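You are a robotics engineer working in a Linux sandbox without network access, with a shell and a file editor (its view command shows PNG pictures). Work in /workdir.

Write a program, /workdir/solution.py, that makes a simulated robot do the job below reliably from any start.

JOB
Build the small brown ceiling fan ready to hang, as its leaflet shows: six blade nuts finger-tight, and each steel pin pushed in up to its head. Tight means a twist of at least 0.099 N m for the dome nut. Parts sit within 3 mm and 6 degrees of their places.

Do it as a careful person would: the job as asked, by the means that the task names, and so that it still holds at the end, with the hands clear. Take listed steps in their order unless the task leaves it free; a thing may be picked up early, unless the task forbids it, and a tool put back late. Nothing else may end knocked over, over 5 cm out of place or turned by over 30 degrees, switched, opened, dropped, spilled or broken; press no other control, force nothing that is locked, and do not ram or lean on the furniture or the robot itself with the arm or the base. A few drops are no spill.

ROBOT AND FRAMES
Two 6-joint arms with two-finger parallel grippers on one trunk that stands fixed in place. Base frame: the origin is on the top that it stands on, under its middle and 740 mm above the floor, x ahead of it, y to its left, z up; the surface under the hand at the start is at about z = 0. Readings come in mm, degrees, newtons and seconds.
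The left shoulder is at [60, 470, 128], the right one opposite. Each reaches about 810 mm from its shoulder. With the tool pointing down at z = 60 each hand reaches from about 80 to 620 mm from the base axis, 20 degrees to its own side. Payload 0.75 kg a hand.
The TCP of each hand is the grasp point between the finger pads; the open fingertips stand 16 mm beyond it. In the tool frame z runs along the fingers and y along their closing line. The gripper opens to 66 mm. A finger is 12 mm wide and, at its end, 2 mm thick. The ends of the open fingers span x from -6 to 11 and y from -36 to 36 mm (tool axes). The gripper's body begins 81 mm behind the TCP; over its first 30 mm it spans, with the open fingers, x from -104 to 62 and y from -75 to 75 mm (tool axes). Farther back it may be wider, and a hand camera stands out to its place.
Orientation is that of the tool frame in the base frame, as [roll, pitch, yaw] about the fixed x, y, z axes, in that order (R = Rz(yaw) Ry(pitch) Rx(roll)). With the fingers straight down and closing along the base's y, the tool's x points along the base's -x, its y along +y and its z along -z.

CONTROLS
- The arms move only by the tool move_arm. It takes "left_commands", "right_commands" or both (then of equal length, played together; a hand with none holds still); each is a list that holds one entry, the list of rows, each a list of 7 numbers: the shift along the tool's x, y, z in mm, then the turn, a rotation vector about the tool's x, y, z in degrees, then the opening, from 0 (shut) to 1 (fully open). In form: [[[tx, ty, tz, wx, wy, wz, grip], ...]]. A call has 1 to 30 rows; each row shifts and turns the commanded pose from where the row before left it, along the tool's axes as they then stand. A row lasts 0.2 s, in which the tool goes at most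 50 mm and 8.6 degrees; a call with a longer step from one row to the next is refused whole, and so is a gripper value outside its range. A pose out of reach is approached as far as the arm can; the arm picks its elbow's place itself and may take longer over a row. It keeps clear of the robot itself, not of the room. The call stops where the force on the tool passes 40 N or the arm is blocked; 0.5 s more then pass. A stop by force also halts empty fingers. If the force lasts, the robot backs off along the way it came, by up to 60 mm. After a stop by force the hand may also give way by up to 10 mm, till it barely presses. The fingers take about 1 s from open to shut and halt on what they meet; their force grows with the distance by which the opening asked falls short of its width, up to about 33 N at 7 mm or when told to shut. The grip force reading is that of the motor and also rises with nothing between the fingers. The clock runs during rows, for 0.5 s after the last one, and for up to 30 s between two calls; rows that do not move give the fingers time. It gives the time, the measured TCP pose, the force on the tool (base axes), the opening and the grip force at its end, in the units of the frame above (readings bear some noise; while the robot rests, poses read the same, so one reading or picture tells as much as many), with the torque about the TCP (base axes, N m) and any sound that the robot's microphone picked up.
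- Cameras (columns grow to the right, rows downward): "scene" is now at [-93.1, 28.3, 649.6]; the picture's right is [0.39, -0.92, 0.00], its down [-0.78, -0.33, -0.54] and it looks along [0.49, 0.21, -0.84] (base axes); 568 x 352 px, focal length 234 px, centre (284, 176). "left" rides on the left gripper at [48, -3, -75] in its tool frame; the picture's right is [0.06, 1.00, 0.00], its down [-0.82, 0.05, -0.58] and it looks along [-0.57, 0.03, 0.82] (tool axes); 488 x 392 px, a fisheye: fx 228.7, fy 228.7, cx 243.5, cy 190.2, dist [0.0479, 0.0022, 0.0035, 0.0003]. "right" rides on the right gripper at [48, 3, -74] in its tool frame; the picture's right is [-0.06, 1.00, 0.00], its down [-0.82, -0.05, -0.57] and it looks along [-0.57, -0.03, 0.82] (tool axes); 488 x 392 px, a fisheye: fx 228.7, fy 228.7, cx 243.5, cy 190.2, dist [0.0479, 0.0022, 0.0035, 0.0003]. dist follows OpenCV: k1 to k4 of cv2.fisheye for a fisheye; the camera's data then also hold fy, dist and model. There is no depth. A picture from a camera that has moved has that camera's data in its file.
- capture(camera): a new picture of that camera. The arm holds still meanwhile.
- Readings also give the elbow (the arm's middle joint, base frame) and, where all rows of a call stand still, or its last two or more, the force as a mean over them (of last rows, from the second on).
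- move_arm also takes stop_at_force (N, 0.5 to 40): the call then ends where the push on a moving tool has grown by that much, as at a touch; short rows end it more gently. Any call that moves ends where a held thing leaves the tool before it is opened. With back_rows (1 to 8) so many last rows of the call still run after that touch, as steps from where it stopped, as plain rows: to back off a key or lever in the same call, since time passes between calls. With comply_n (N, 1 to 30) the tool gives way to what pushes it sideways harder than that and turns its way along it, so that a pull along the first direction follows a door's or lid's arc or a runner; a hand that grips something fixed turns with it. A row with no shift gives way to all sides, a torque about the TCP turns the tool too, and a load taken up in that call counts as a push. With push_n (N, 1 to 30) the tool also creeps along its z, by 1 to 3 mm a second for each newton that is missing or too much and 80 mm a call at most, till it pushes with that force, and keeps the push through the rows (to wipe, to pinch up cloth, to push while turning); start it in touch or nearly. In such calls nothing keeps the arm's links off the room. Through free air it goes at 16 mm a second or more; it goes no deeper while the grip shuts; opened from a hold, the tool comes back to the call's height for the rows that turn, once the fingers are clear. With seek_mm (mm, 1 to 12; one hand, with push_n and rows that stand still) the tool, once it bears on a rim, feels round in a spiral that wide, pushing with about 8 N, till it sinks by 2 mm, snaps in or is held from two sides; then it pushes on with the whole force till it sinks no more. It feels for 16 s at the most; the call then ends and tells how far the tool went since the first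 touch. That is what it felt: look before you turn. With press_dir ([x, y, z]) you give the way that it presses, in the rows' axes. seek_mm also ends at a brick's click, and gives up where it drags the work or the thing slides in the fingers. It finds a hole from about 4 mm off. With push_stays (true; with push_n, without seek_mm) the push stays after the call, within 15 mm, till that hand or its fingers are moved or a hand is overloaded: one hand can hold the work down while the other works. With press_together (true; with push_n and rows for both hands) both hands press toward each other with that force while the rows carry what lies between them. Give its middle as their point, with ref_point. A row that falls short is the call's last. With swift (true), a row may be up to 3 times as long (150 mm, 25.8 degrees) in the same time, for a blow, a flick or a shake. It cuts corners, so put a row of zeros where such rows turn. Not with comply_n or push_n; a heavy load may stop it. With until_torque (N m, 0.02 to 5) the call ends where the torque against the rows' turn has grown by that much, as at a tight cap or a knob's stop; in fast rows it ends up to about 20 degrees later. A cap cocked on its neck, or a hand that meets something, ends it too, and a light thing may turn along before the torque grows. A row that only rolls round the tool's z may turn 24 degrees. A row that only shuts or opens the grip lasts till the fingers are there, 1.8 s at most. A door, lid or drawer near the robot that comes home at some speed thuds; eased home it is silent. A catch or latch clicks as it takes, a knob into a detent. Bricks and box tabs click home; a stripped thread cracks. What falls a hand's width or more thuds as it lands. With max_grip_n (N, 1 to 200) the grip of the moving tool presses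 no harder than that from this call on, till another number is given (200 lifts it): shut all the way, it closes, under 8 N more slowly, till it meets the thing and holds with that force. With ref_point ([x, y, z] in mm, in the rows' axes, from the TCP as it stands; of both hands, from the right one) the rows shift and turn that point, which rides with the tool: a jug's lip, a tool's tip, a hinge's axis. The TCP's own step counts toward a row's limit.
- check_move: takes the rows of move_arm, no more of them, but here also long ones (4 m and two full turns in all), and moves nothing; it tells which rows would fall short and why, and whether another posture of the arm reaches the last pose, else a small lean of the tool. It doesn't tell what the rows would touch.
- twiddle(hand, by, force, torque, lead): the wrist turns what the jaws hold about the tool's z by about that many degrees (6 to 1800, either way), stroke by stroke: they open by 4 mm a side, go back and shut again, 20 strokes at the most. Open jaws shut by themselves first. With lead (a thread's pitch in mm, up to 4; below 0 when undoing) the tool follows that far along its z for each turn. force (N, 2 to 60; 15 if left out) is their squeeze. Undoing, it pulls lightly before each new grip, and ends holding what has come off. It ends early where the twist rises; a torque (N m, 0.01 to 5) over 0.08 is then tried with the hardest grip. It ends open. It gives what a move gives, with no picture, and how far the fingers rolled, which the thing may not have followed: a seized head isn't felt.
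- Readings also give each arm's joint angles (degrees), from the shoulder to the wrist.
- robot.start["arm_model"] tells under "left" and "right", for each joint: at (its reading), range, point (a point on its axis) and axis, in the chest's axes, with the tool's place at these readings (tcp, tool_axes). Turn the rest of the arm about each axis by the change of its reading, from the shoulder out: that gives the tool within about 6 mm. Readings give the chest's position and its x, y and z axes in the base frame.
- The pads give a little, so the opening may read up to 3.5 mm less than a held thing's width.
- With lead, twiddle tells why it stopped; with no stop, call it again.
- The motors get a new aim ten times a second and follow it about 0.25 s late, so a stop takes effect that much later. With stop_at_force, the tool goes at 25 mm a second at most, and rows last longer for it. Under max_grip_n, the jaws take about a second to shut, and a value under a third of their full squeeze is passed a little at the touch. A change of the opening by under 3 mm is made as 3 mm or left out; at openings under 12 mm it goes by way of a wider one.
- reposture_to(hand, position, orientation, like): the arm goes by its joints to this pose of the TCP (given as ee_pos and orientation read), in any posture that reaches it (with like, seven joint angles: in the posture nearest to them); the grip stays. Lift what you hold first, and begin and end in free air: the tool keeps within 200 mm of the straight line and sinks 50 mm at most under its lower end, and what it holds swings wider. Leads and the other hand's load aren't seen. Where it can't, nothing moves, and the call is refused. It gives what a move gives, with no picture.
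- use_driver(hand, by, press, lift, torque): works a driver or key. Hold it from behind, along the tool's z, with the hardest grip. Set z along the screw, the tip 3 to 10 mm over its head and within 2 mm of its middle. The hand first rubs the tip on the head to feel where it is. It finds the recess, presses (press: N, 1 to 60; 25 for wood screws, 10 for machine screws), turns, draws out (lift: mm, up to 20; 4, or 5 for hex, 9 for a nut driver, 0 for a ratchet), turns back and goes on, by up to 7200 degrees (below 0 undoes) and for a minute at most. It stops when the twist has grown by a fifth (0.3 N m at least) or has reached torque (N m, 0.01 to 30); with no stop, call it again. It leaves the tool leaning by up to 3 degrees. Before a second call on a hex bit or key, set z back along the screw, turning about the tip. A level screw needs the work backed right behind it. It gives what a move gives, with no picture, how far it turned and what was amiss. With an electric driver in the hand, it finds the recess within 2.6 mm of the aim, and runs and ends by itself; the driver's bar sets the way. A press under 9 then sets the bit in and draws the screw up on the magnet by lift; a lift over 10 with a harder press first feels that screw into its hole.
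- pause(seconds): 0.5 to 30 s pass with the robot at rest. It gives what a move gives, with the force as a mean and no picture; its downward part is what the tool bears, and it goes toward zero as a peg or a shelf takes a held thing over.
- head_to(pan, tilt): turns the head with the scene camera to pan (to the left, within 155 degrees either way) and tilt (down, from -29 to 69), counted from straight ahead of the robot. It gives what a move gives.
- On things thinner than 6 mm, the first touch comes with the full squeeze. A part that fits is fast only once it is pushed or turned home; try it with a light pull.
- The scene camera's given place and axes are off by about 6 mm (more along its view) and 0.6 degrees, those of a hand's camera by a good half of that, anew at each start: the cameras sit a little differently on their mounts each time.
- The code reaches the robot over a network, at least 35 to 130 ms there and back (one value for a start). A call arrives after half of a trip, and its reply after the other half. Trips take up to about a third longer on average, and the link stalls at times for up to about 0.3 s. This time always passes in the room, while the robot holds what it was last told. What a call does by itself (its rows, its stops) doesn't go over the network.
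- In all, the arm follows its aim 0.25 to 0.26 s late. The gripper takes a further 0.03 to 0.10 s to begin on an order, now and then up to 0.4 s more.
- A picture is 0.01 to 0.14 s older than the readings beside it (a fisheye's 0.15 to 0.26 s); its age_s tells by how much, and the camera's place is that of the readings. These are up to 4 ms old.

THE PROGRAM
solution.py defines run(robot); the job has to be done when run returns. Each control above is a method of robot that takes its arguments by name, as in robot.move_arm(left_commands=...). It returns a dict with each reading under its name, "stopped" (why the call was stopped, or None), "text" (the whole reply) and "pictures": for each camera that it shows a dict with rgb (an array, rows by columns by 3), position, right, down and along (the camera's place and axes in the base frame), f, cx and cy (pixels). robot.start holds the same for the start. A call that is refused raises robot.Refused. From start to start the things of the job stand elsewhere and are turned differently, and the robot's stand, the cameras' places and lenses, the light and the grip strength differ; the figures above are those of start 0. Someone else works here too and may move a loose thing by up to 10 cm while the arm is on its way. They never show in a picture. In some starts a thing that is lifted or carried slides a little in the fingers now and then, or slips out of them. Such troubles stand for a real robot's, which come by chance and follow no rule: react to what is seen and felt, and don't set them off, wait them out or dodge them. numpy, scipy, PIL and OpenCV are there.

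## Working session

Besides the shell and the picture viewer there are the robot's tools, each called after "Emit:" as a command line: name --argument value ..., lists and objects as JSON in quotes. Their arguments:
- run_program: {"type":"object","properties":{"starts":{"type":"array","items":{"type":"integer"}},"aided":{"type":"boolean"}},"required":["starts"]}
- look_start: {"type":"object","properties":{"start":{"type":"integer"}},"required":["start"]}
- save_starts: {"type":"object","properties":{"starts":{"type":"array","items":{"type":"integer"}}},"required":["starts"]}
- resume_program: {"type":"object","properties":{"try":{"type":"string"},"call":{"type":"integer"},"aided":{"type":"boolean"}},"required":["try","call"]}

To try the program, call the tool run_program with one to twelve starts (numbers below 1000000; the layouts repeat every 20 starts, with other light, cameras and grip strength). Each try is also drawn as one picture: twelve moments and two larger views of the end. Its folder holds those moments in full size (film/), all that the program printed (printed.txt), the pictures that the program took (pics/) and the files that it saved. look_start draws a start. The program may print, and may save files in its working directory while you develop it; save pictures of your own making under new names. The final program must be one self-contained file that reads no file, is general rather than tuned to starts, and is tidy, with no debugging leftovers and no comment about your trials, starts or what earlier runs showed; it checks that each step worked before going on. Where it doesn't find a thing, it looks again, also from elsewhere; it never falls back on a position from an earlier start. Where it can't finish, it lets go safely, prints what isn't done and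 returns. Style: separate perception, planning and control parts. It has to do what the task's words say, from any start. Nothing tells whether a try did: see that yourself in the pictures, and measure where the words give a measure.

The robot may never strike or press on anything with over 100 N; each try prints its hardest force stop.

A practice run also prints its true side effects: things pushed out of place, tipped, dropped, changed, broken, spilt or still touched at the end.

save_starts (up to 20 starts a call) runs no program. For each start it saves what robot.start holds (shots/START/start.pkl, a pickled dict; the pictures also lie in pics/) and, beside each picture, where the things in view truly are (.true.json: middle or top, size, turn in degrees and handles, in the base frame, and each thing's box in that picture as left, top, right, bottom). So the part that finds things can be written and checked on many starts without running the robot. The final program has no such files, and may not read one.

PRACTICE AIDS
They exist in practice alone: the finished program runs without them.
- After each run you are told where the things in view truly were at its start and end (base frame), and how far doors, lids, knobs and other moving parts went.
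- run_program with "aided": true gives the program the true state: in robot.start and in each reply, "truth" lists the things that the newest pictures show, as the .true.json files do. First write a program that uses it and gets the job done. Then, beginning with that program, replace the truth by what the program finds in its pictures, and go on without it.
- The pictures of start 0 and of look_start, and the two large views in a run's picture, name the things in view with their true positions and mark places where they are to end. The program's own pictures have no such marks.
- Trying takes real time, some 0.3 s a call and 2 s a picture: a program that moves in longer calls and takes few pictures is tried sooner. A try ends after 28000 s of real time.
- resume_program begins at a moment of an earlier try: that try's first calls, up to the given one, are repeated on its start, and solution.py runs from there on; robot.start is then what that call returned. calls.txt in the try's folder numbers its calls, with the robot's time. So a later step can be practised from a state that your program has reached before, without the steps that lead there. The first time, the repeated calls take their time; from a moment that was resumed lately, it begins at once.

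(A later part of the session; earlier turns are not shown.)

```bash
cd /workdir; cat src/k_job.py
```

```text
# ======================================================================================
# The job: the leaflet's steps, each checked before the next
# ======================================================================================

STROKE, PITCH, NUT_OPENING, LIGHT_GRIP = 300.0, 1.25, 25.0, 6
LEAST_TWIST, AIMED_TWIST = 0.135, 0.17


class Fetching(Handling):
    """Gets parts into the left hand, and moves those aside that would be in the way or out of its reach."""

    def __init__(self, robot):
        super().__init__(robot)
        self.open_joints, self.berth = [joint for joint, _ in BLADE_JOINTS], []

    def persist(self, step, *arguments, tries=6):
        """Do a step, and after a trouble clear up and do it again."""
        for attempt in range(tries):
            try:
                while self.lost:
                    thing = self.lost.pop()
                    self.go_home(self.right)
                    self.search(thing.kind, thing.middle)
                return step(*arguments)
            except (Trouble, self.robot.Refused) as trouble:
                print(f"trouble: {trouble}")
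                if attempt == tries - 1:
                    raise Trouble(str(trouble))
                if isinstance(trouble, Missing):
                    self.forget(trouble.thing)
                for arm in (self.left, self.right):
                    if not arm.at_home:
                        self.withdraw(arm)

    def shadow(self, joints, droops=(0, 10)):
        """The lumps that blades will fill, level or drooping, with some room round them."""
        poses = [self.motor.T @ joint.seat @ shift(2, y) @ turn(y=droop)
                 for joint in joints for y in (-3, 3) for droop in droops]
        return [(lump, T) for T in poses for lump in BLADE.lumps]

    def plan(self, arm, thing, ends):
        start = Place(thing.T, thing.kind.period)
        return plan_transfer(arm.planner, thing.kind, start, ends, self.room.obstacles([thing]), arm.q)

    def takers(self, thing, obstacles):
        return [arm for arm in (self.left, self.right) if can_take(arm.planner, thing, obstacles, arm.q)]

    def handy(self, kind, spot, obstacles):
        """Whether the left hand could take a part from a spot in a good grasp for mounting it."""
        return any(best_stance(self.left.planner, kind, [Place(spot.T, kind.period)], grasp, obstacles, self.left.q)
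                   for grasp in GRASPS[kind] if grasp.mounts and grasp.cost < 0.4)

    def choose_berth(self):
        """Pick the spot at which the right hand can lay a blade down for the left one."""
        room, fan = self.room, self.shadow(self.open_joints)
        lumps = room.fixtures + room.boards + room.holders + lumps_of([self.motor]) + fan
        right, obstacles, self.berth = self.right, Obstacles(lumps), room.fixtures
        for spot in itertools.islice(free_spots(BLADE, lumps, self.motor.T[:3, 3] * (0.5, 0, 0)), 30):
            if (best_stance(right.planner, BLADE, [spot], GRASPS[BLADE][0], obstacles, right.q)
                    and self.handy(BLADE, spot, obstacles)):
                self.berth = [(lump, spot.T) for lump in BLADE.lumps]
                return

    def park(self, thing, depth=0):
        """Move a part to a free spot from which the left arm can take it. Move first what keeps the hands off it."""
        room, arms = self.room, self.takers(thing, self.room.obstacles([thing]))
        lumps = self.taken_room(thing) + lumps_of([thing] if thing.kind is not BLADE else [])
        later = room.obstacles([thing], self.shadow(self.open_joints, [0]) if thing.kind is not BLADE else ())
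        spots = itertools.islice(free_spots(thing.kind, lumps, thing.T[:3, 3]), 40 if arms else 0)
        for spot in spots:
            if not self.handy(thing.kind, spot, later):
                continue
            plans = {arm: self.plan(arm, thing, [spot]) for arm in arms}
            costs = {arm: sum(s.cost for s in plan) + 2 * (arm is self.right) for arm, plan in plans.items() if plan}
            if costs:
                return self.relocate(min(costs, key=costs.get), thing, spot)
        others = sorted((t for t in room.loose() if t is not thing), key=lambda t: distance(t.T, thing.T))
        for rank, other in enumerate(others if depth < 2 else []):
            if arms:
                hinders = thing.kind is BLADE and other.kind is not BLADE and Obstacles(self.berth).gap_to(other) < 12
            else:
                hinders = rank < 5 and self.takers(thing, room.obstacles([thing, other]))
            if hinders:
                return self.park(other, depth + 1)
        raise Trouble(f"no way to move the {thing.kind.name} aside")

    def taken_room(self, thing):
        """The lumps among which a part has to be laid down. The berth is kept for blades that are out of reach."""
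        room = self.room
        berth = self.berth if thing.kind is not BLADE and room.loose(BLADE) else []
        return (room.fixtures + room.boards + room.holders + lumps_of(room.others(thing))
                + self.shadow(self.open_joints) + berth)

    def relocate(self, arm, thing, spot):
        if arm is self.right:
            self.call_right_arm()
        plan = self.plan(arm, thing, [spot])
        if not plan:
            raise Trouble(f"no way to move the {thing.kind.name} aside")
        self.take(arm, thing, plan[0])
        self.put(arm, plan[1])
        self.go_home(self.right)

    def put_down(self, arm):
        """Lay whatever a hand holds on a free spot."""
        room, thing = self.room, arm.hold.thing
        for spot in itertools.islice(free_spots(thing.kind, self.taken_room(thing), thing.T[:3, 3]), 60):
            stance = best_stance(arm.planner, thing.kind, [spot], arm.hold.grasp, room.obstacles([thing]), arm.q)
            if stance:
                return self.put(arm, stance)
        raise Trouble(f"no room to put the {thing.kind.name} down")

    def empty_hands(self):
        for arm in (self.right, self.left):
            if arm.hold:
                self.put_down(arm)
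            self.go_home(self.right)

    def clear_for(self, joint):
        """Move aside what a blade would cover."""
        self.empty_hands()
        room, shadow = self.room, Obstacles(self.shadow([joint]))

        def covered(thing):
            gap = shadow.gap_to(thing)
            later = room.obstacles(room.loose(), self.shadow([joint], [0]))
            return gap < 8 or gap < 120 and not can_take(self.left.planner, thing, later, self.left.q)

        for _ in range(len(room.things)):
            thing = next((t for t in room.loose() if t.kind is not BLADE and covered(t)), None)
            if not thing:
                return
            self.park(thing)

    def fetch(self, joint, host):
        """Take a part for a joint. Gives its seat in the host's frame, turned as the hand can best reach it."""
        arm, kind, ends = self.left, joint.kind, [joint.place(host)]

        def turned_seat(stance):
            return joint.seat @ pose(R=(inv(ends[0].T) @ stance.T)[:3, :3])

        if arm.hold and arm.hold.thing.kind is kind and arm.hold.grasp.mounts:
            stance = best_stance(arm.planner, kind, ends, arm.hold.grasp, self.room.obstacles([arm.hold.thing]), arm.q)
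            if stance:
                return turned_seat(stance)
        self.empty_hands()
        for _ in range(5):
            things = self.room.loose(kind) or self.search(kind)
            if not things:
                raise Trouble(f"no {kind.name} is to be found")
            covered = Obstacles(self.shadow(self.open_joints) or self.room.fixtures)
            things.sort(key=lambda t: covered.gap_to(t) if kind is NUT else np.linalg.norm(t.middle - arm.chain.shoulder))
            for thing in things:
                if kind is ROD:
                    self.find_holes(thing)
                plan = self.plan(arm, thing, ends)
                if plan:
                    self.take(arm, thing, plan[0])
                    return turned_seat(plan[1])
            self.park(things[0])
        raise Trouble(f"no way to fetch the {kind.name}")

    def find_holes(self, rod):
        """Look at the standing rod from several sides to tell which way its cross holes run."""
        views = [self.look_at(self.left, apply(rod.T, (0, 0, 60)), 150, ranked(yaw, 45)) for yaw in (-125, -65)]
        rod.T = drilled(rod.T, ROD_BORES, [view for view in views if view], range(0, 180, 2))


class Assembly(Fetching):
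    """Builds the fan."""

    def __init__(self, robot):
        super().__init__(robot)
        self.seated, self.done, self.friction = {}, [], [0.065]

    def host_of(self, joint):
        return next(t for t in self.room.things if t.fitted and t.kind is joint.host)

    def seat(self, joint, thing, proud=0.0):
        """Count a part as one of the fan's."""
        host, A = self.host_of(joint), carried(inv(joint.seat))
        thing.T = host.T @ moved(joint.seat, proud * joint.way)
        thing.fitted, thing.play = True, joint.play + A @ host.play @ A.T
        self.seated[joint] = thing

    def measure(self, joint, view, seen):
        """Where a part sits, from its seat on the host as seen and in the seat's axes; None if it does not show."""
        thing, seat, way = self.seated[joint], seen @ joint.seat, joint.seat[:3, :3].T @ joint.way
        near, far = (joint.play + np.diag(np.r_[s * way, 0, 0, spin * (joint.period == 180)] ** 2)
                     for s, spin in ((1.5, 2), (8, 12)))
        guess = seat @ inv(self.host_of(joint).T @ joint.seat) @ thing.T
        found = fit_near_or_far(thing.kind.mesh, guess, near, far, view, blockers_of(self.room.others(thing)))
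        return difference(seat, found.T) if convincing(found, thing.kind) else None

    def inspect(self, joint):
        """Measure a part, from further sides if need be. One that shows from none counts as missing."""
        arm, host = self.left, self.host_of(joint)
        for side in (joint.side, (-40, 45), (-100, 30)):
            target = apply(host.T @ joint.seat, (0, 0, 12))
            view = self.look_at(arm, target, 130, ranked(*side)) if side else arm.look()
            off = view and self.measure(joint, view, self.see_host(host, view))
            if off is not None:
                return off
        raise Missing(self.seated.pop(joint))

    def reseat(self, joint, off, short=-2.5):
        """Take hold of a part that sits proud or turned, and bring it that near to its seat."""
        arm, thing, host = self.left, self.seated[joint], self.host_of(joint)
        thing.T = nudged(host.T @ joint.seat, off)
        place, obstacles = joint.place(host, 3), self.room.obstacles([thing])
        place.T = thing.T
        stances = [best_stance(arm.planner, thing.kind, [place], grasp, obstacles, arm.q, carrying=False)
                   for grasp in GRASPS[thing.kind] if grasp.mounts]
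        if not any(stances):
            raise Trouble(f"the {thing.kind.name} cannot be reached to set it right")
        stance = min(filter(None, stances), key=lambda s: s.cost + s.grasp.cost)
        goal = host.T @ joint.seat @ inv(thing.T) @ stance.T
        self.take(arm, thing, stance)
        try:
            arm.line(pose(thing.T[:3, 3], goal[:3, :3]) @ inv(arm.hold.T), 3, touching=True)
            self.advance(arm, goal, unit(place.way), short)
        finally:
            self.let_go(arm)
            self.seat(joint, thing, max(short, 0))

    def bring(self, joint):
        """Fetch a part and put it on. One that slips from the fingers on the way in may have dropped into place."""
        arm, host = self.left, self.host_of(joint)
        seat = self.fetch(joint, host)
        thing = arm.hold.thing
        try:
            (self.insert_pin if joint.kind is PIN else self.insert)(arm, joint, host, seat)
        except Missing:
            if np.linalg.norm((thing.T - host.T @ seat)[:3, 3]) > joint.depth + 1:
                raise
        self.let_go(arm)
        self.seat(joint, thing, joint.depth - PIN_INSIDE if joint.kind is PIN else 0)

    def set_right(self, joint):
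        for _ in range(4):
            off = self.inspect(joint)
            proud = joint.seat[:3, :3] @ off[:3] @ joint.way
            if proud < {BLADE: 5.5, REEL: 3.5}.get(joint.kind, 2.5) and (joint.period != 180 or abs(off[5]) < 6):
                return
            self.reseat(joint, off)
        raise Trouble(f"the {joint.kind.name} does not sit in its place")

    def pinch(self, bore, attitude, edge):
        """Close the fingertips on a pin's head and on the far side of its host. Gives the opening that is left.

        The far finger stays where it is and backs the host, so the fan is not pushed over.
        """
        arm = self.left
        tool = pinching(bore, attitude, edge, PINCH_WIDE)
        arm.line(tool @ shift(z=-8), 8)
        arm.settle(tool @ shift(z=-8), FINGERTIP * EZ, -tool[:3, 2], 1.0)
        arm.line(tool, 3)
        arm.settle(tool, FINGERTIP * EZ, bore[:3, 1], 0.7, slack=0.5)
        for width in np.arange(FULL_OPENING - 7, PINCHED - 5, -5):
            arm.grip = width / FULL_OPENING
            arm.line(pinching(bore, attitude, edge, max(width - 2, PINCHED)), 3, touching=True, max_grip_n=200)
            if arm.width > width + 2.5:
                break
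        width = arm.open_to(arm.width - 6)
        arm.open_to(width + 18)
        arm.line(arm.tool @ shift(z=-APPROACH), 8)
        return width

    def press_home(self, joint):
        """Pinch a pin in. The fingertips must take its head but let its point pass, which the opening shows."""
        arm, pin, host = self.left, self.seated[joint], self.host_of(joint)
        height, edge = shift(z=joint.seat[2, 3]), PINCH_EDGE
        for _ in range(5):
            attitude = pinch_attitude(arm.planner, host.T @ height, self.room.obstacles([pin]))
            arm.grip = 1.0
            self.go_to(arm, pinching(host.T @ height, attitude, edge + APPROACH, PINCH_WIDE))
            view = arm.look()
            seen = self.see_host(host, view)
            off = self.measure(joint, view, seen)
            if off is not None and -off[2] > 21:
                self.reseat(joint, off, 10)
                continue
            width = self.pinch(pose((seen @ height)[:3, 3], host.T[:3, :3]), attitude, edge)
            if PINCHED - 3 < width < PINCHED + 0.5:
                return self.seat(joint, pin)
            if width < PINCHED and off is None:
                self.inspect(joint)
            edge += 1.2 * np.sign(width - PINCHED)
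        raise Trouble("the pin does not go in up to its head")

    def mount(self, joint):
        if joint not in self.seated:
            self.bring(joint)
        (self.press_home if joint.kind is PIN else self.set_right)(joint)

    def set_nut(self, joint, goal):
        """Lower the held nut onto its stud, anew where the hand has strayed on the way down."""
        arm = self.left
        for _ in range(4):
            self.poise(arm, goal, (joint.depth + 2.5) * EZ, joint.tip, 0.55)
            self.advance(arm, goal, EZ, joint.depth - 4.5)
            if np.linalg.norm((arm.hold.thing.T - goal)[:2, 3]) < 1.2:
                return

    def start_nut(self, joint):
        """Set a nut on its stud with the wrist wound back, give it a first turn and see that it has taken."""
        arm, motor = self.left, self.motor
        seat = self.fetch(joint, motor)
        nut = arm.hold.thing
        seat = seat @ turn(z=arm.chain.solve(motor.T @ seat @ inv(arm.hold.T))[5] + STROKE / 2)
        for attempt in range(4):
            goal = self.align(arm, motor, seat, joint.peek) @ seat
            if (np.abs(arm.hold.slid) > (2, 2, 3.5, 6, 6, 20)).any():
                break
            self.set_nut(joint, goal)
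            arm.roll(STROKE, max_grip_n=LIGHT_GRIP)
            view = arm.look()
            self.see_held(arm, view)
            off = (nut.T - self.see_fan(view) @ joint.seat)[:3, 3]
            if off[2] < joint.depth - 1 + 0.3 * attempt and np.linalg.norm(off[:2]) < 1.6:
                arm.carry(None)
                self.seat(joint, nut, joint.depth - 3)
                return arm.relax()
            arm.roll(-STROKE - 15)
            arm.open_to(0, max_grip_n=SQUEEZE[NUT])
            self.back_off(arm, joint, goal, EZ)
        self.put_down(arm)
        raise Trouble("the nut does not take to its stud")

    def sight_nut(self, joint):
        """Look at a nut from between the open fingers. Gives its seat, turned as the nut is, and its height over it."""
        arm, nut = self.left, self.seated[joint]
        over = pose(nut.T[:3, 3] + (FINGERTIP + 8) * EZ, pointing())
        if distance(arm.tool, over) > 15:
            over = over @ turn(z=-STROKE / 2 - arm.chain.solve(over)[5])
            arm.grip = NUT_OPENING / FULL_OPENING
            self.go_to(arm, moved(over, APPROACH * EZ))
            arm.line(moved(over, 6 * EZ), 8)
        arm.roll(-STROKE / 2 - arm.q[5], NUT_OPENING, rest=1)
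        view = arm.look()
        seat = self.see_fan(view) @ joint.seat
        height = (nut.T - self.motor.T @ joint.seat)[2, 3]
        guesses = [on_table(moved(seat, height * EZ) @ turn(z=yaw), 0.5, 6, 2.0, 0.5) for yaw in range(0, 60, 15)]
        found = fit(NUT.mesh, guesses, [view], blockers_of(self.room.others(nut)))
        if not convincing(found, NUT) or found.contrast < 0.25:
            raise Missing(self.seated.pop(joint))
        height = max(0.0, (found.T - seat)[2, 3])
        nut.T = moved(self.motor.T @ joint.seat, height * EZ)
        return pose((*found.T[:2, 3], seat[2, 3]), level(found.T)[:3, :3]), height

    def close_in(self, seat, tips, pad):
        """Bring the open fingers beside a nut's flats, with their tips that high over the seat."""
        arm = self.left
        yaw = heading(-arm.tool[:3, 0])
        yaw += wrap(heading(seat[:3, 0]) - yaw, NUT.period) if pad else 0
        tool = pose(apply(seat, tips * EZ), pointing(yaw)) @ shift(-pad, 0, -FINGERTIP)
        if pad:
            arm.line(moved(tool, 2.5 * EZ), 3)
        arm.settle(tool, FINGERTIP * EZ, EZ, 0.7, slack=0.3)
        arm.relax()

    def run_down(self, joint, seat, height):
        """Give a nut some long, light strokes. Tells whether it has met the blade."""
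        arm, nut = self.left, self.seated[joint]
        self.close_in(seat, max(height + 1.7, 4.9), 0)
        for stroke in range(3):
            if stroke:
                arm.roll(-STROKE / 2 - arm.q[5], NUT_OPENING - 4)
                self.friction.append(-arm.twist)
            pace = dict(rate=24, until_torque=0.08) if height > 3 else dict(rate=12, until_torque=0.04)
            stopped = arm.roll(STROKE / 2 - arm.q[5], 0, max_grip_n=LIGHT_GRIP, **pace)
            height = max(0.0, height - PITCH * (arm.q[5] + STROKE / 2) / 360)
            nut.T = moved(self.motor.T @ joint.seat, height * EZ)
            if stopped:
                return True
        return False

    def tighten(self, joint, seat):
        """Grip a nut hard and turn it in small steps. Tells whether it became tight."""
        arm, nut = self.left, self.seated[joint]
        self.close_in(seat, 2.8, 4)
        width, twists = arm.open_to(0, max_grip_n=200), [0.0, 0.0]
        for _ in range(18):
            arm.roll(2.5, rest=2)
            twists.append(arm.twist - np.median(self.friction))
            width = min(width, arm.width)
            if np.mean(twists[-3:]) > AIMED_TWIST or arm.width > width + 0.7:
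                break
        nut.T = pose((self.motor.T @ joint.seat)[:3, 3], level(arm.tool)[:3, :3])
        arm.relax()
        arm.open_to(NUT_OPENING)
        return np.convolve(twists, np.ones(3) / 3, "valid").max() > LEAST_TWIST

    def screw_on(self, joint):
        arm, met = self.left, False
        if joint not in self.seated:
            self.start_nut(joint)
        for _ in range(12):
            seat, height = self.sight_nut(joint)
            if met and height < 3 and self.tighten(joint, seat):
                self.seated[joint].firm = True
                return arm.line(moved(arm.tool, APPROACH * EZ), 9)
            met = self.run_down(joint, seat, height)
        raise Trouble("the nut does not become tight")

    def check_blade(self, joint):
        """See that a blade lies level under its nuts."""
        blade, seat = self.seated[joint], self.motor.T @ joint.seat
        view = self.look_at(self.left, apply(seat, (60, 0, 0)), 220, ranked(heading(seat[:3, 0]) + 90, 15))
        seen = self.see_fan(view) @ joint.seat
        found = fit(BLADE.mesh, [(seen, joint.play)], [view], blockers_of(self.room.others(blade)))
        off = difference(seen, found.T)
        if not convincing(found, BLADE) or np.linalg.norm(off[3:]) > 5:
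            raise Trouble("the blade does not lie level")
        blade.T, blade.firm = nudged(self.motor.T @ joint.seat, off), True

    def fix_blade(self, joint, nuts):
        self.persist(self.clear_for, joint)
        self.persist(self.mount, joint)
        self.open_joints.remove(joint)
        blade = self.seated[joint]
        blade.T = blade.T @ shift(x=14) @ turn(y=9) @ shift(x=-14)
        for nut in nuts:
            self.persist(self.screw_on, nut)
            self.seat(joint, blade)
        self.persist(self.check_blade, joint)
        self.done += [joint, *nuts]

    def build(self):
        self.persist(self.survey, tries=3)
        self.choose_berth()
        for joint, nuts in BLADE_JOINTS:
            self.fix_blade(joint, nuts)
        for joint in HANGER_JOINTS:
            self.persist(self.mount, joint)
            self.done.append(joint)

    def finish(self):
        """Leave the hands empty and clear of the work."""
        for step in (self.empty_hands, lambda: self.go_home(self.left)):
            try:
                self.persist(step, tries=2)
            except Trouble as trouble:
                print(f"could not clear the hands: {trouble}")


def run(robot):
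    job = Assembly(robot)
    try:
        job.build()
    except Trouble as trouble:
        joints = [j for joint, nuts in BLADE_JOINTS for j in (joint, *nuts)] + HANGER_JOINTS
        print(f"Stopped, as {trouble}. Not done:", ", ".join(j.kind.name for j in joints if j not in job.done))
    job.finish()
```

```bash
cd /workdir; cat src/j_handling.py src/i_survey.py
```

```text
# ======================================================================================
# Control: taking, carrying and leaving parts under the eye of the hand's camera
# ======================================================================================

PADS = shift(4, 0, 8)
TRIALS = ((0, 0), (0, 0), (1.3, 0), (-1.3, 0), (0, 1.3), (0, -1.3))
PIN_INSIDE = 24.0


class Missing(Trouble):
    """A part is not where it was thought to be."""

    def __init__(self, thing):
        super().__init__(f"the {thing.kind.name} is not where it was")
        self.thing = thing


class Hold:
    """A part in the fingers: its pose in the tool's axes with the doubt about it, and the opening that it makes."""

    def __init__(self, thing, grasp, seen, width):
        self.thing, self.grasp, self.width = thing, grasp, width
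        slid = difference(PADS, seen @ grasp.T @ PADS) * (1, 0, 1, 0, 1, 0)
        self.T = nudged(PADS, slid) @ inv(PADS) @ inv(grasp.T)
        self.pivot = 0.3 if thing.kind is NUT else 1.0
        self.C = spread([0.8, 0.5, 0.8, 0.8, 2.5 * self.pivot, 3 if thing.kind is ROD else 1], PADS, self.T)

    @property
    def skin(self):
        return apply(self.T, self.thing.kind.skin)

    @property
    def slid(self):
        """How the part has shifted and turned between the pads, from where the grasp should have it."""
        return difference(PADS, self.T @ self.grasp.T @ PADS)


def fit_near_or_far(mesh, T, near, far, view, blockers=None):
    """A fit within the near covariance, unless one within the far covariance is clearly better."""
    found = fit(mesh, [(T, near)], [view], blockers)
    if found.support < 0.8:
        other = fit(mesh, [(T, far)], [view], blockers, keep=3)
        if other.score > found.score + 0.07 and other.count > 0.75 * found.count:
            return other
    return found


def convincing(found, kind):
    return found.support > 0.55 * kind.clarity and found.count > 20


class Handling(Workshop):
    """Moves parts about."""

    def go_to(self, arm, tool):
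        q = arm.planner.posture(tool)
        if q is None:
            raise Trouble("a pose is out of reach")
        self.move(arm, q)

    def see_loose(self, thing, view, doubt=2.5):
        """Fit a resting part near where it is thought to be."""
        round_ = not thing.kind.period and abs(thing.T[2, 2]) > 0.99
        guesses = [on_table(thing.T, doubt, 0.1 if round_ else 4)]
        found = fit(thing.kind.mesh, guesses, [view], blockers_of(self.room.others(thing)))
        if not convincing(found, thing.kind) or found.support + 0.5 * found.contrast < 0.75 * thing.kind.clarity:
            raise Missing(thing)
        thing.T = found.T

    def see_held(self, arm, view):
        hold, tool = arm.hold, arm.tool
        self.feel_held(arm)
        near = hold.C + spread([0.3, 0.05, 0.3, 0.1, hold.pivot, 0.1], PADS, hold.T)
        far = hold.C + spread([3, 0.3, 4, 0.5, 7, 1], PADS, hold.T)
        blockers = blockers_of(self.room.others(hold.thing))
        found = fit_near_or_far(hold.thing.kind.mesh, tool @ hold.T, near, far, view, blockers)
        if found.support > 0.45 * hold.thing.kind.clarity:
            hold.T, hold.C = inv(tool) @ found.T, found.C
        hold.thing.T = tool @ hold.T

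    @staticmethod
    def feel_held(arm):
        hold = arm.hold
        hold.thing.T = arm.tool @ hold.T
        if arm.width < hold.width - min(3.0, 0.5 * hold.width):
            raise Missing(hold.thing)

    def see_fan(self, view):
        """Follow the fan over the table. Gives the motor's pose as it seems here, with the arm's own errors."""
        firm, motor = [t for t in self.room.things if t.firm], self.motor.T
        error = spread([0.5] * 3 + [0.15] * 3, view.T, motor)
        near, far = (error + spread([s, s, 0, 0, 0, s]) for s in (1.2, 5))
        mesh = sum((t.kind.mesh.at(inv(motor) @ t.T) for t in firm), Mesh())
        found = fit_near_or_far(mesh, motor, near, far, view, blockers_of(self.room.others(*firm)))
        if not convincing(found, MOTOR) or found.count < 60:
            return motor
        change = level(found.T) @ inv(motor)
        for thing in self.room.things:
            if thing.fitted:
                thing.T = change @ thing.T
        return found.T

    def see_host(self, host, view):
        """The pose of a part of the fan as it seems here."""
        guess = self.see_fan(view) @ inv(self.motor.T) @ host.T
        if host.firm:
            return guess
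        C = host.play + spread([0.7] * 3 + [0.15] * 3, view.T, guess)
        found = fit(host.kind.mesh, [(guess, C)], [view], blockers_of(self.room.others(host)))
        return found.T if convincing(found, host.kind) else guess

    def take(self, arm, thing, stance):
        """Grasp a part. A resting one is sighted from close by first, and lifted afterwards."""
        grasp, turning, before = stance.grasp, inv(thing.T) @ stance.T, thing.T
        arm.grip = grasp.opening / FULL_OPENING
        self.go_to(arm, moved(stance.tool, stance.back))
        if not thing.fitted:
            self.see_loose(thing, arm.look())
            if np.linalg.norm(apply(thing.T, grasp.point) - apply(before, grasp.point)) > 7:
                raise Trouble(f"the {thing.kind.name} has moved")
        tool, back = thing.T @ turning @ grasp.T, unit(stance.back)
        arm.line(moved(tool, stance.back / 2), 9, rest=0)
        arm.line(moved(tool, 4 * back), 7)
        arm.settle(moved(tool, 4 * back), (0, 0, 12), back, 0.6)
        arm.line(moved(arm.tool, back * ((tool - arm.tool)[:3, 3] @ back)), 3, touching=True)
        width = arm.open_to(0, max_grip_n=SQUEEZE.get(thing.kind, 200))
        if not max(grasp.width - 3.5, 0.3 * grasp.width) < width < grasp.width + 1:
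            arm.open_to(grasp.opening)
            raise Missing(thing)
        thing.T = thing.T @ turning
        arm.carry(Hold(thing, grasp, inv(arm.tool) @ thing.T, width))
        if not thing.fitted:
            arm.line(moved(arm.tool, stance.way), 8)
            self.see_held(arm, arm.look())

    def put(self, arm, stance):
        """Lay the held part on the table."""
        thing = arm.hold.thing
        self.go_to(arm, moved(stance.T, stance.way) @ inv(arm.hold.T))
        self.see_held(arm, arm.look())
        arm.line(moved(stance.T, 0.3 * stance.way) @ inv(arm.hold.T), 8, rest=0)
        arm.line(moved(stance.T, 5 * EZ) @ inv(arm.hold.T), 4)
        self.advance(arm, stance.T, EZ, -1)
        self.let_go(arm, stance.back)
        thing.T = moved(stance.T, (thing.T - stance.T)[:3, 3] * (1, 1, 0))
        self.see_loose(thing, arm.look())

    def align(self, arm, host, seat, peek):
        """Hold the part at an offset from its seat, as pictures show the two. Gives the host's pose."""
        def tool(T):
            return T @ pose(peek) @ seat @ inv(arm.hold.T)

        self.go_to(arm, tool(host.T))
        for _ in range(3):
            view = arm.look()
            self.see_held(arm, view)
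            seen = self.see_host(host, view)
            step = difference(arm.tool, tool(seen))
            if np.linalg.norm(step[:3]) < 6 and np.linalg.norm(step[3:]) < 4:
                break
            arm.line(tool(seen))
        return seen

    @staticmethod
    def poise(arm, goal, way, point, within=0.6):
        """Stop the held part short of its place by that way, with a point of it exactly in line."""
        tool = moved(goal, way) @ inv(arm.hold.T)
        arm.line(moved(tool, 6 * unit(way)), 9, rest=0, touching=True)
        arm.line(tool, 4)
        arm.settle(tool, apply(arm.hold.T, point), way, within)

    def advance(self, arm, goal, way, short):
        """Go straight on against a way till the held part is that short of its place. Gives the distance left."""
        left = self.left_to(arm, goal, way)
        guard = {"stop_at_force": 24} if left > short + 12 else {}
        arm.line(moved(arm.tool, way * (short - left)), 3 if abs(left - short) < 20 else 5, touching=True, **guard)
        return self.left_to(arm, goal, way)

    def left_to(self, arm, goal, way):
        self.feel_held(arm)
        return (arm.hold.thing.T - goal)[:3, 3] @ way

    def back_off(self, arm, joint, goal, way):
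        arm.relax()
        self.advance(arm, goal, way, joint.peek @ joint.way)

    def insert(self, arm, joint, host, seat):
        """Slide the held part onto its seat, in stages. Where it does not go in, back off and aim anew."""
        way = host.T[:3, :3] @ joint.way
        across = unit(np.cross(way, arm.tool[:3, 1]))
        stages = [(joint.depth - 6, 3.3)] + [(joint.depth - 15, 5)] * (joint.depth > 20) + [(-2.5, 7)]
        for a, b in TRIALS:
            seen = self.align(arm, host, seat, joint.peek)
            goal = moved(seen @ seat, a * across + b * np.cross(way, across))
            self.poise(arm, goal, (joint.depth + 3) * way, joint.tip)
            for short, allowance in stages:
                self.advance(arm, goal, way, short)
                self.see_held(arm, arm.look())
                if (apply(arm.hold.thing.T, joint.tip) - apply(goal, joint.tip)) @ way > short + allowance:
                    break
            else:
                return
            self.back_off(arm, joint, goal, way)
        raise Trouble(f"the {joint.kind.name} does not go in")

    def see_rocking(self, view, bore, guess, sway):
        """Fit the parts round a pin's bore as one body, which may have rocked that far. Gives the bore's pose."""
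        near = [t for t in self.room.things if t.fitted and np.linalg.norm(t.middle - bore[:3, 3]) < 125]
        mesh = sum((t.kind.mesh.at(inv(bore) @ t.T) for t in near), Mesh())
        foot = self.motor.T @ shift(z=60)
        rocking = np.degrees(sway / distance(foot, bore))
        C = spread([0.8, 0.5 + 0.4 * sway, 0.2, rocking, 0.2, 1], foot, bore) + spread([0.3] * 3 + [0.1] * 3, view.T, bore)
        return fit(mesh, [(guess, C)], [view], blockers_of(self.room.others(*near)), keep=3).T

    def insert_pin(self, arm, joint, host, seat):
        """Set the held pin into its hole, deep enough to stay there.

        The fan rocks under a light push, so each step counts only as far as the fan has not given way to it. Inside,
        the pin goes along the bore's proper line, which turns a twisted host back, and wriggles so as not to jam.
        """
        way, height = host.T[:3, :3] @ joint.way, shift(z=seat[2, 3])
        for a, b in TRIALS:
            seen = self.align(arm, host, seat, joint.peek)
            bore = pose((seen @ height)[:3, 3], host.T[:3, :3])
            goal = bore @ inv(height) @ seat
            mouth = pose((seen @ seat)[:3, 3] + a * bore[:3, 0] + b * EZ, goal[:3, :3])
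            self.poise(arm, mouth, (joint.depth + 3) * way, joint.tip)
            upright = self.see_rocking(arm.look(), host.T @ height, bore, 1.5)
            left, sway = self.advance(arm, mouth, way, joint.depth - 6.5), 3.0
            for _ in range(5):
                rocked = self.see_rocking(arm.look(), host.T @ height, moved(upright, -sway * way), 4)
                sway = (upright - rocked)[:3, 3] @ way
                inside = joint.depth - left - sway
                if inside < 3:
                    break
                if sway > 2.5:
                    left = self.advance(arm, goal, way, left + sway - 1)
                if inside > PIN_INSIDE - 3.5:
                    return
                lefts = np.linspace(left, max(left - 10, joint.depth - PIN_INSIDE), 4)[1:]
                for left, lift in zip(lefts, (1.2, -1.2, 0)):
                    arm.line(moved(goal, left * way + lift * EZ) @ inv(arm.hold.T), 3, rest=0, touching=True)
                left, sway = self.left_to(arm, goal, way), 3.0
            self.back_off(arm, joint, goal, way)
        raise Trouble("the pin does not go in")

    @staticmethod
    def let_go(arm, back=None):
        hold = arm.hold
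        hold.thing.T = arm.tool @ hold.T
        arm.carry(None)
        arm.relax()
        arm.open_to(hold.grasp.opening)
        arm.line(arm.tool @ shift(z=-APPROACH) if back is None else moved(arm.tool, back), 8)

    def withdraw(self, arm):
        """After a trouble, take the hand out from among the parts by the freest straight way."""
        if arm.hold:
            arm.open_to(0)
            try:
                self.feel_held(arm)
            except Missing:
                self.forget(arm.hold.thing)
                arm.hold = None
        arm.carry(arm.hold)
        obstacles, tool = self.room.obstacles([arm.hold and arm.hold.thing]), arm.tool
        load = arm.hold and arm.hold.skin

        def room(way):
            postures = [arm.planner.posture(moved(tool, s * way)) for s in (0.25, 0.5, 1)]
            return sum(-99 if q is None else arm.planner.gap(q, obstacles, arm.width, load) for q in postures)

        arm.relax()
        ways = [APPROACH * unit(way) for way in (EZ, -tool[:3, 2], EZ - tool[:3, 2])] + [0 * EZ]
        if arm.hold and arm.hold.thing.kind is PIN:
            ways.append(-APPROACH * arm.hold.thing.T[:3, 2])
        arm.line(moved(tool, max(ways[::-1], key=room)), 6, touching=True)

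    def forget(self, thing):
        if thing in self.room.things:
            self.room.things.remove(thing)
            self.lost.append(thing)


# ======================================================================================
# The job: first getting to know the table and the arms
# ======================================================================================

# Yaw, lean and distance of the views of a landmark; and places of the table, from the motor, with those of their views
ROUND_THE_MOTOR = ((-40, 0, 300), (80, 0, 260), (20, 30, 290), (0, 45, 300), (-60, 30, 230), (-100, 45, 290),
                   (-140, 15, 260), (-180, 0, 240))
FROM_THE_RIGHT = ((40, 0, 300), (-40, 15, 250), (40, 30, 260), (100, 30, 280), (140, 0, 220))
OVER_THE_TABLE = ((100, 40, 220, -160, 15), (90, -70, 230, -120, 15), (0, -260, 310, -80, 30), (-130, -130, 280, -80, 15),
                  (130, -80, 240, -40, 15), (160, 50, 230, -20, 15), (150, 180, 230, -20, 15), (10, 150, 230, -20, 15),
                  (-110, 210, 260, -60, 0), (100, 270, 230, -100, 30), (40, 290, 260, 40, 30))
UNSEEN = [(Lump(brick((130, 560), (-500, 540), (0, 75)), 200), np.eye(4))]


def ranked(yaw, lean, yaws=range(-180, 180, 20), leans=(0, 15, 30, 45)):
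    """Tool attitudes in the order of their nearness to the wanted one."""
    return sorted(itertools.product(yaws, leans), key=lambda a: abs(wrap(a[0] - yaw)) + 2.5 * abs(a[1] - lean))


class Workshop:
    """The two arms and what they know of the table."""

    def __init__(self, robot):
        self.robot = robot
        self.left, self.right = Arm(robot, "left"), Arm(robot, "right")
        self.room = Room([arm.chain.shoulder for arm in (self.left, self.right)])
        self.motor, self.glances, self.lost = None, 0, []

    def move(self, arm, q, extra=()):
        """Take an arm to a posture along a free route."""
        obstacles = self.room.obstacles([arm.hold and arm.hold.thing], extra)
        width = arm.width if arm.hold else max(arm.width, arm.grip * FULL_OPENING)
        arm.travel(arm.planner.route(arm.q, q, obstacles, width, arm.hold and arm.hold.skin))

    def go_home(self, arm):
        if not arm.at_home:
            self.move(arm, arm.home)

    def look_at(self, arm, target, reach, attitudes, extra=()):
        """A picture of a place from the first attitude that can be had, or None."""
        obstacles = self.room.obstacles(extra=extra)
        for further in (0, 50, -50, 110):
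            for q in arm.planner.vantages(target, reach + further, attitudes, obstacles, arm.width):
                self.move(arm, q, extra=extra)
                return arm.look()
        return None

    def find_fingers(self, arm):
        picture = self.robot.start["pictures"][arm.side]
        for _ in range(3):
            found = fit_fingers(picture, arm.calibration.given_mount, arm.tint)
            if found.support > 0.8:
                return arm.calibration.see_fingers(found)
            arm.open_to(FULL_OPENING)
            arm.line(arm.tool @ turn(z=25))
            picture = arm.look().shot[0]

    def sight_landmark(self, arm, view, kind):
        """Improve an arm's calibration by a picture of its landmark."""
        calibration, q = arm.calibration, view.shot[1]
        found = fit(kind.mesh, [(calibration.landmark(), 2 * calibration.doubt(q))], [view], keep=3)
        if found.support > 0.55 and found.count > 120:
            calibration.see_landmark(q, view.T, found)

    def overview(self):
        """Find the motor and the boards behind the parts with the head's camera."""
        picture = self.robot.start["pictures"]["scene"]
        for pan in (10, 35, -15, None):
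            view = View(picture, given_pose(picture))
            found = detect(MOTOR, [view], [], 1)
            if found:
                self.motor = Thing(MOTOR, level(found[0].T))
                self.motor.fitted = self.motor.firm = True
                self.room.things.append(self.motor)
                return view
            if pan is not None:
                self.robot.head_to(pan=pan, tilt=55)
                picture = self.robot.capture(camera="scene")["pictures"]["scene"]
        raise Trouble("the motor is not to be seen")

    def survey(self):
        arm, room = self.left, self.room
        room.things, room.holders, room.boards = [], [], []
        scene = self.overview()
        unknown = UNSEEN + [(lump, shift(-20)) for lump, _ in find_backdrop(scene)]
        unknown += [(Lump(drum((45, -20), (45, 215)), 100), found.T) for found in detect(ROD, [scene], [self.motor], 2)]
        views = self.calibrate(arm, self.motor, ROUND_THE_MOTOR, unknown)
        self.motor.T = drilled(arm.calibration.landmark(), SPINDLE_BORES, views, (0, 120, 240))
        for x, y, reach, yaw, lean in OVER_THE_TABLE:
            views.append(self.look_at(arm, self.motor.T[:3, 3] + (x, y, 0), reach, ranked(yaw, lean), unknown))
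        views = [view for view in views if view]
        for kind, count in KIT.items():
            if kind.paint != BROWN and not room.boards:
                room.boards = find_backdrop(self.trued(scene))
            self.admit(kind, detect(kind, views, room.things, count, fixtures=room.fixtures + room.boards))
        for kind, count in KIT.items():
            while len(room.loose(kind)) < count and self.search(kind):
                pass
        return views

    def trued(self, view):
        """The head's view, with its pose set right by the things that are known."""
        whole = sum((t.kind.mesh.at(t.T) for t in self.room.things), Mesh())
        error = fit(whole, [(np.eye(4), spread([6, 6, 12, 1, 1, 1], view.T, np.eye(4)))], [view])
        view.T = inv(error.T) @ view.T
        return view

    def calibrate(self, arm, landmark, sides, unknown):
        """Find an arm's errors by looking at a thing from several sides. Gives the views."""
        self.find_fingers(arm)
        arm.calibration.anchor, views = landmark.T, []
        target = apply(landmark.T, landmark.kind.core.mean(0))
        for yaw, lean, reach in sides:
            view = self.look_at(arm, target, reach, ranked(yaw, lean), unknown)
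            if view:
                self.sight_landmark(arm, view, landmark.kind)
                views.append(view)
        if len(arm.calibration.sightings) < 0.6 * len(sides):
            raise Trouble(f"the {arm.side} hand's camera does not make out the {landmark.kind.name}")
        return [arm.view_of(*view.shot) for view in views]

    def call_right_arm(self):
        """Calibrate the right arm on the blade that lies nearest to it, or else on the motor."""
        arm, calibration = self.right, self.right.calibration
        self.go_home(self.left)
        if not calibration.sightings:
            landmark = min(self.room.loose(BLADE) + [self.motor], key=lambda t: t.T[1, 3])
            try:
                self.calibrate(arm, landmark, FROM_THE_RIGHT, UNSEEN)
            except Trouble:
                calibration.sightings.clear()
                raise
            calibration.base = landmark.T @ inv(calibration.landmark()) @ calibration.base

    def search(self, kind, near=None):
        """Look for a part that is missing: first round the place where it was, then all over the table."""
        middle, room, views = self.motor.T[:3, 3], self.room, []
        spots = [middle + (x, y, 0) for x, y, *_ in OVER_THE_TABLE]
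        if near is not None:
            spots = [near * (1, 1, 0)] * 2 + sorted(spots, key=lambda spot: np.linalg.norm(spot - near))
        for spot in spots:
            self.glances += 1
            view = self.look_at(self.left, spot, 270, ranked(137.5 * self.glances, 15), UNSEEN)
            views += [view] if view else []
            if view and len(views) > 1:
                found = detect(kind, views[-4:], room.things, 1, around(spot, 140), room.fixtures + room.boards)
                if found:
                    return self.admit(kind, found)
        return []

    def admit(self, kind, results):
        things = [Thing(kind, found.T) for found in results]
        self.room.things += things
        self.room.holders += [lump for found in results for lump in found.holder]
        return things
```

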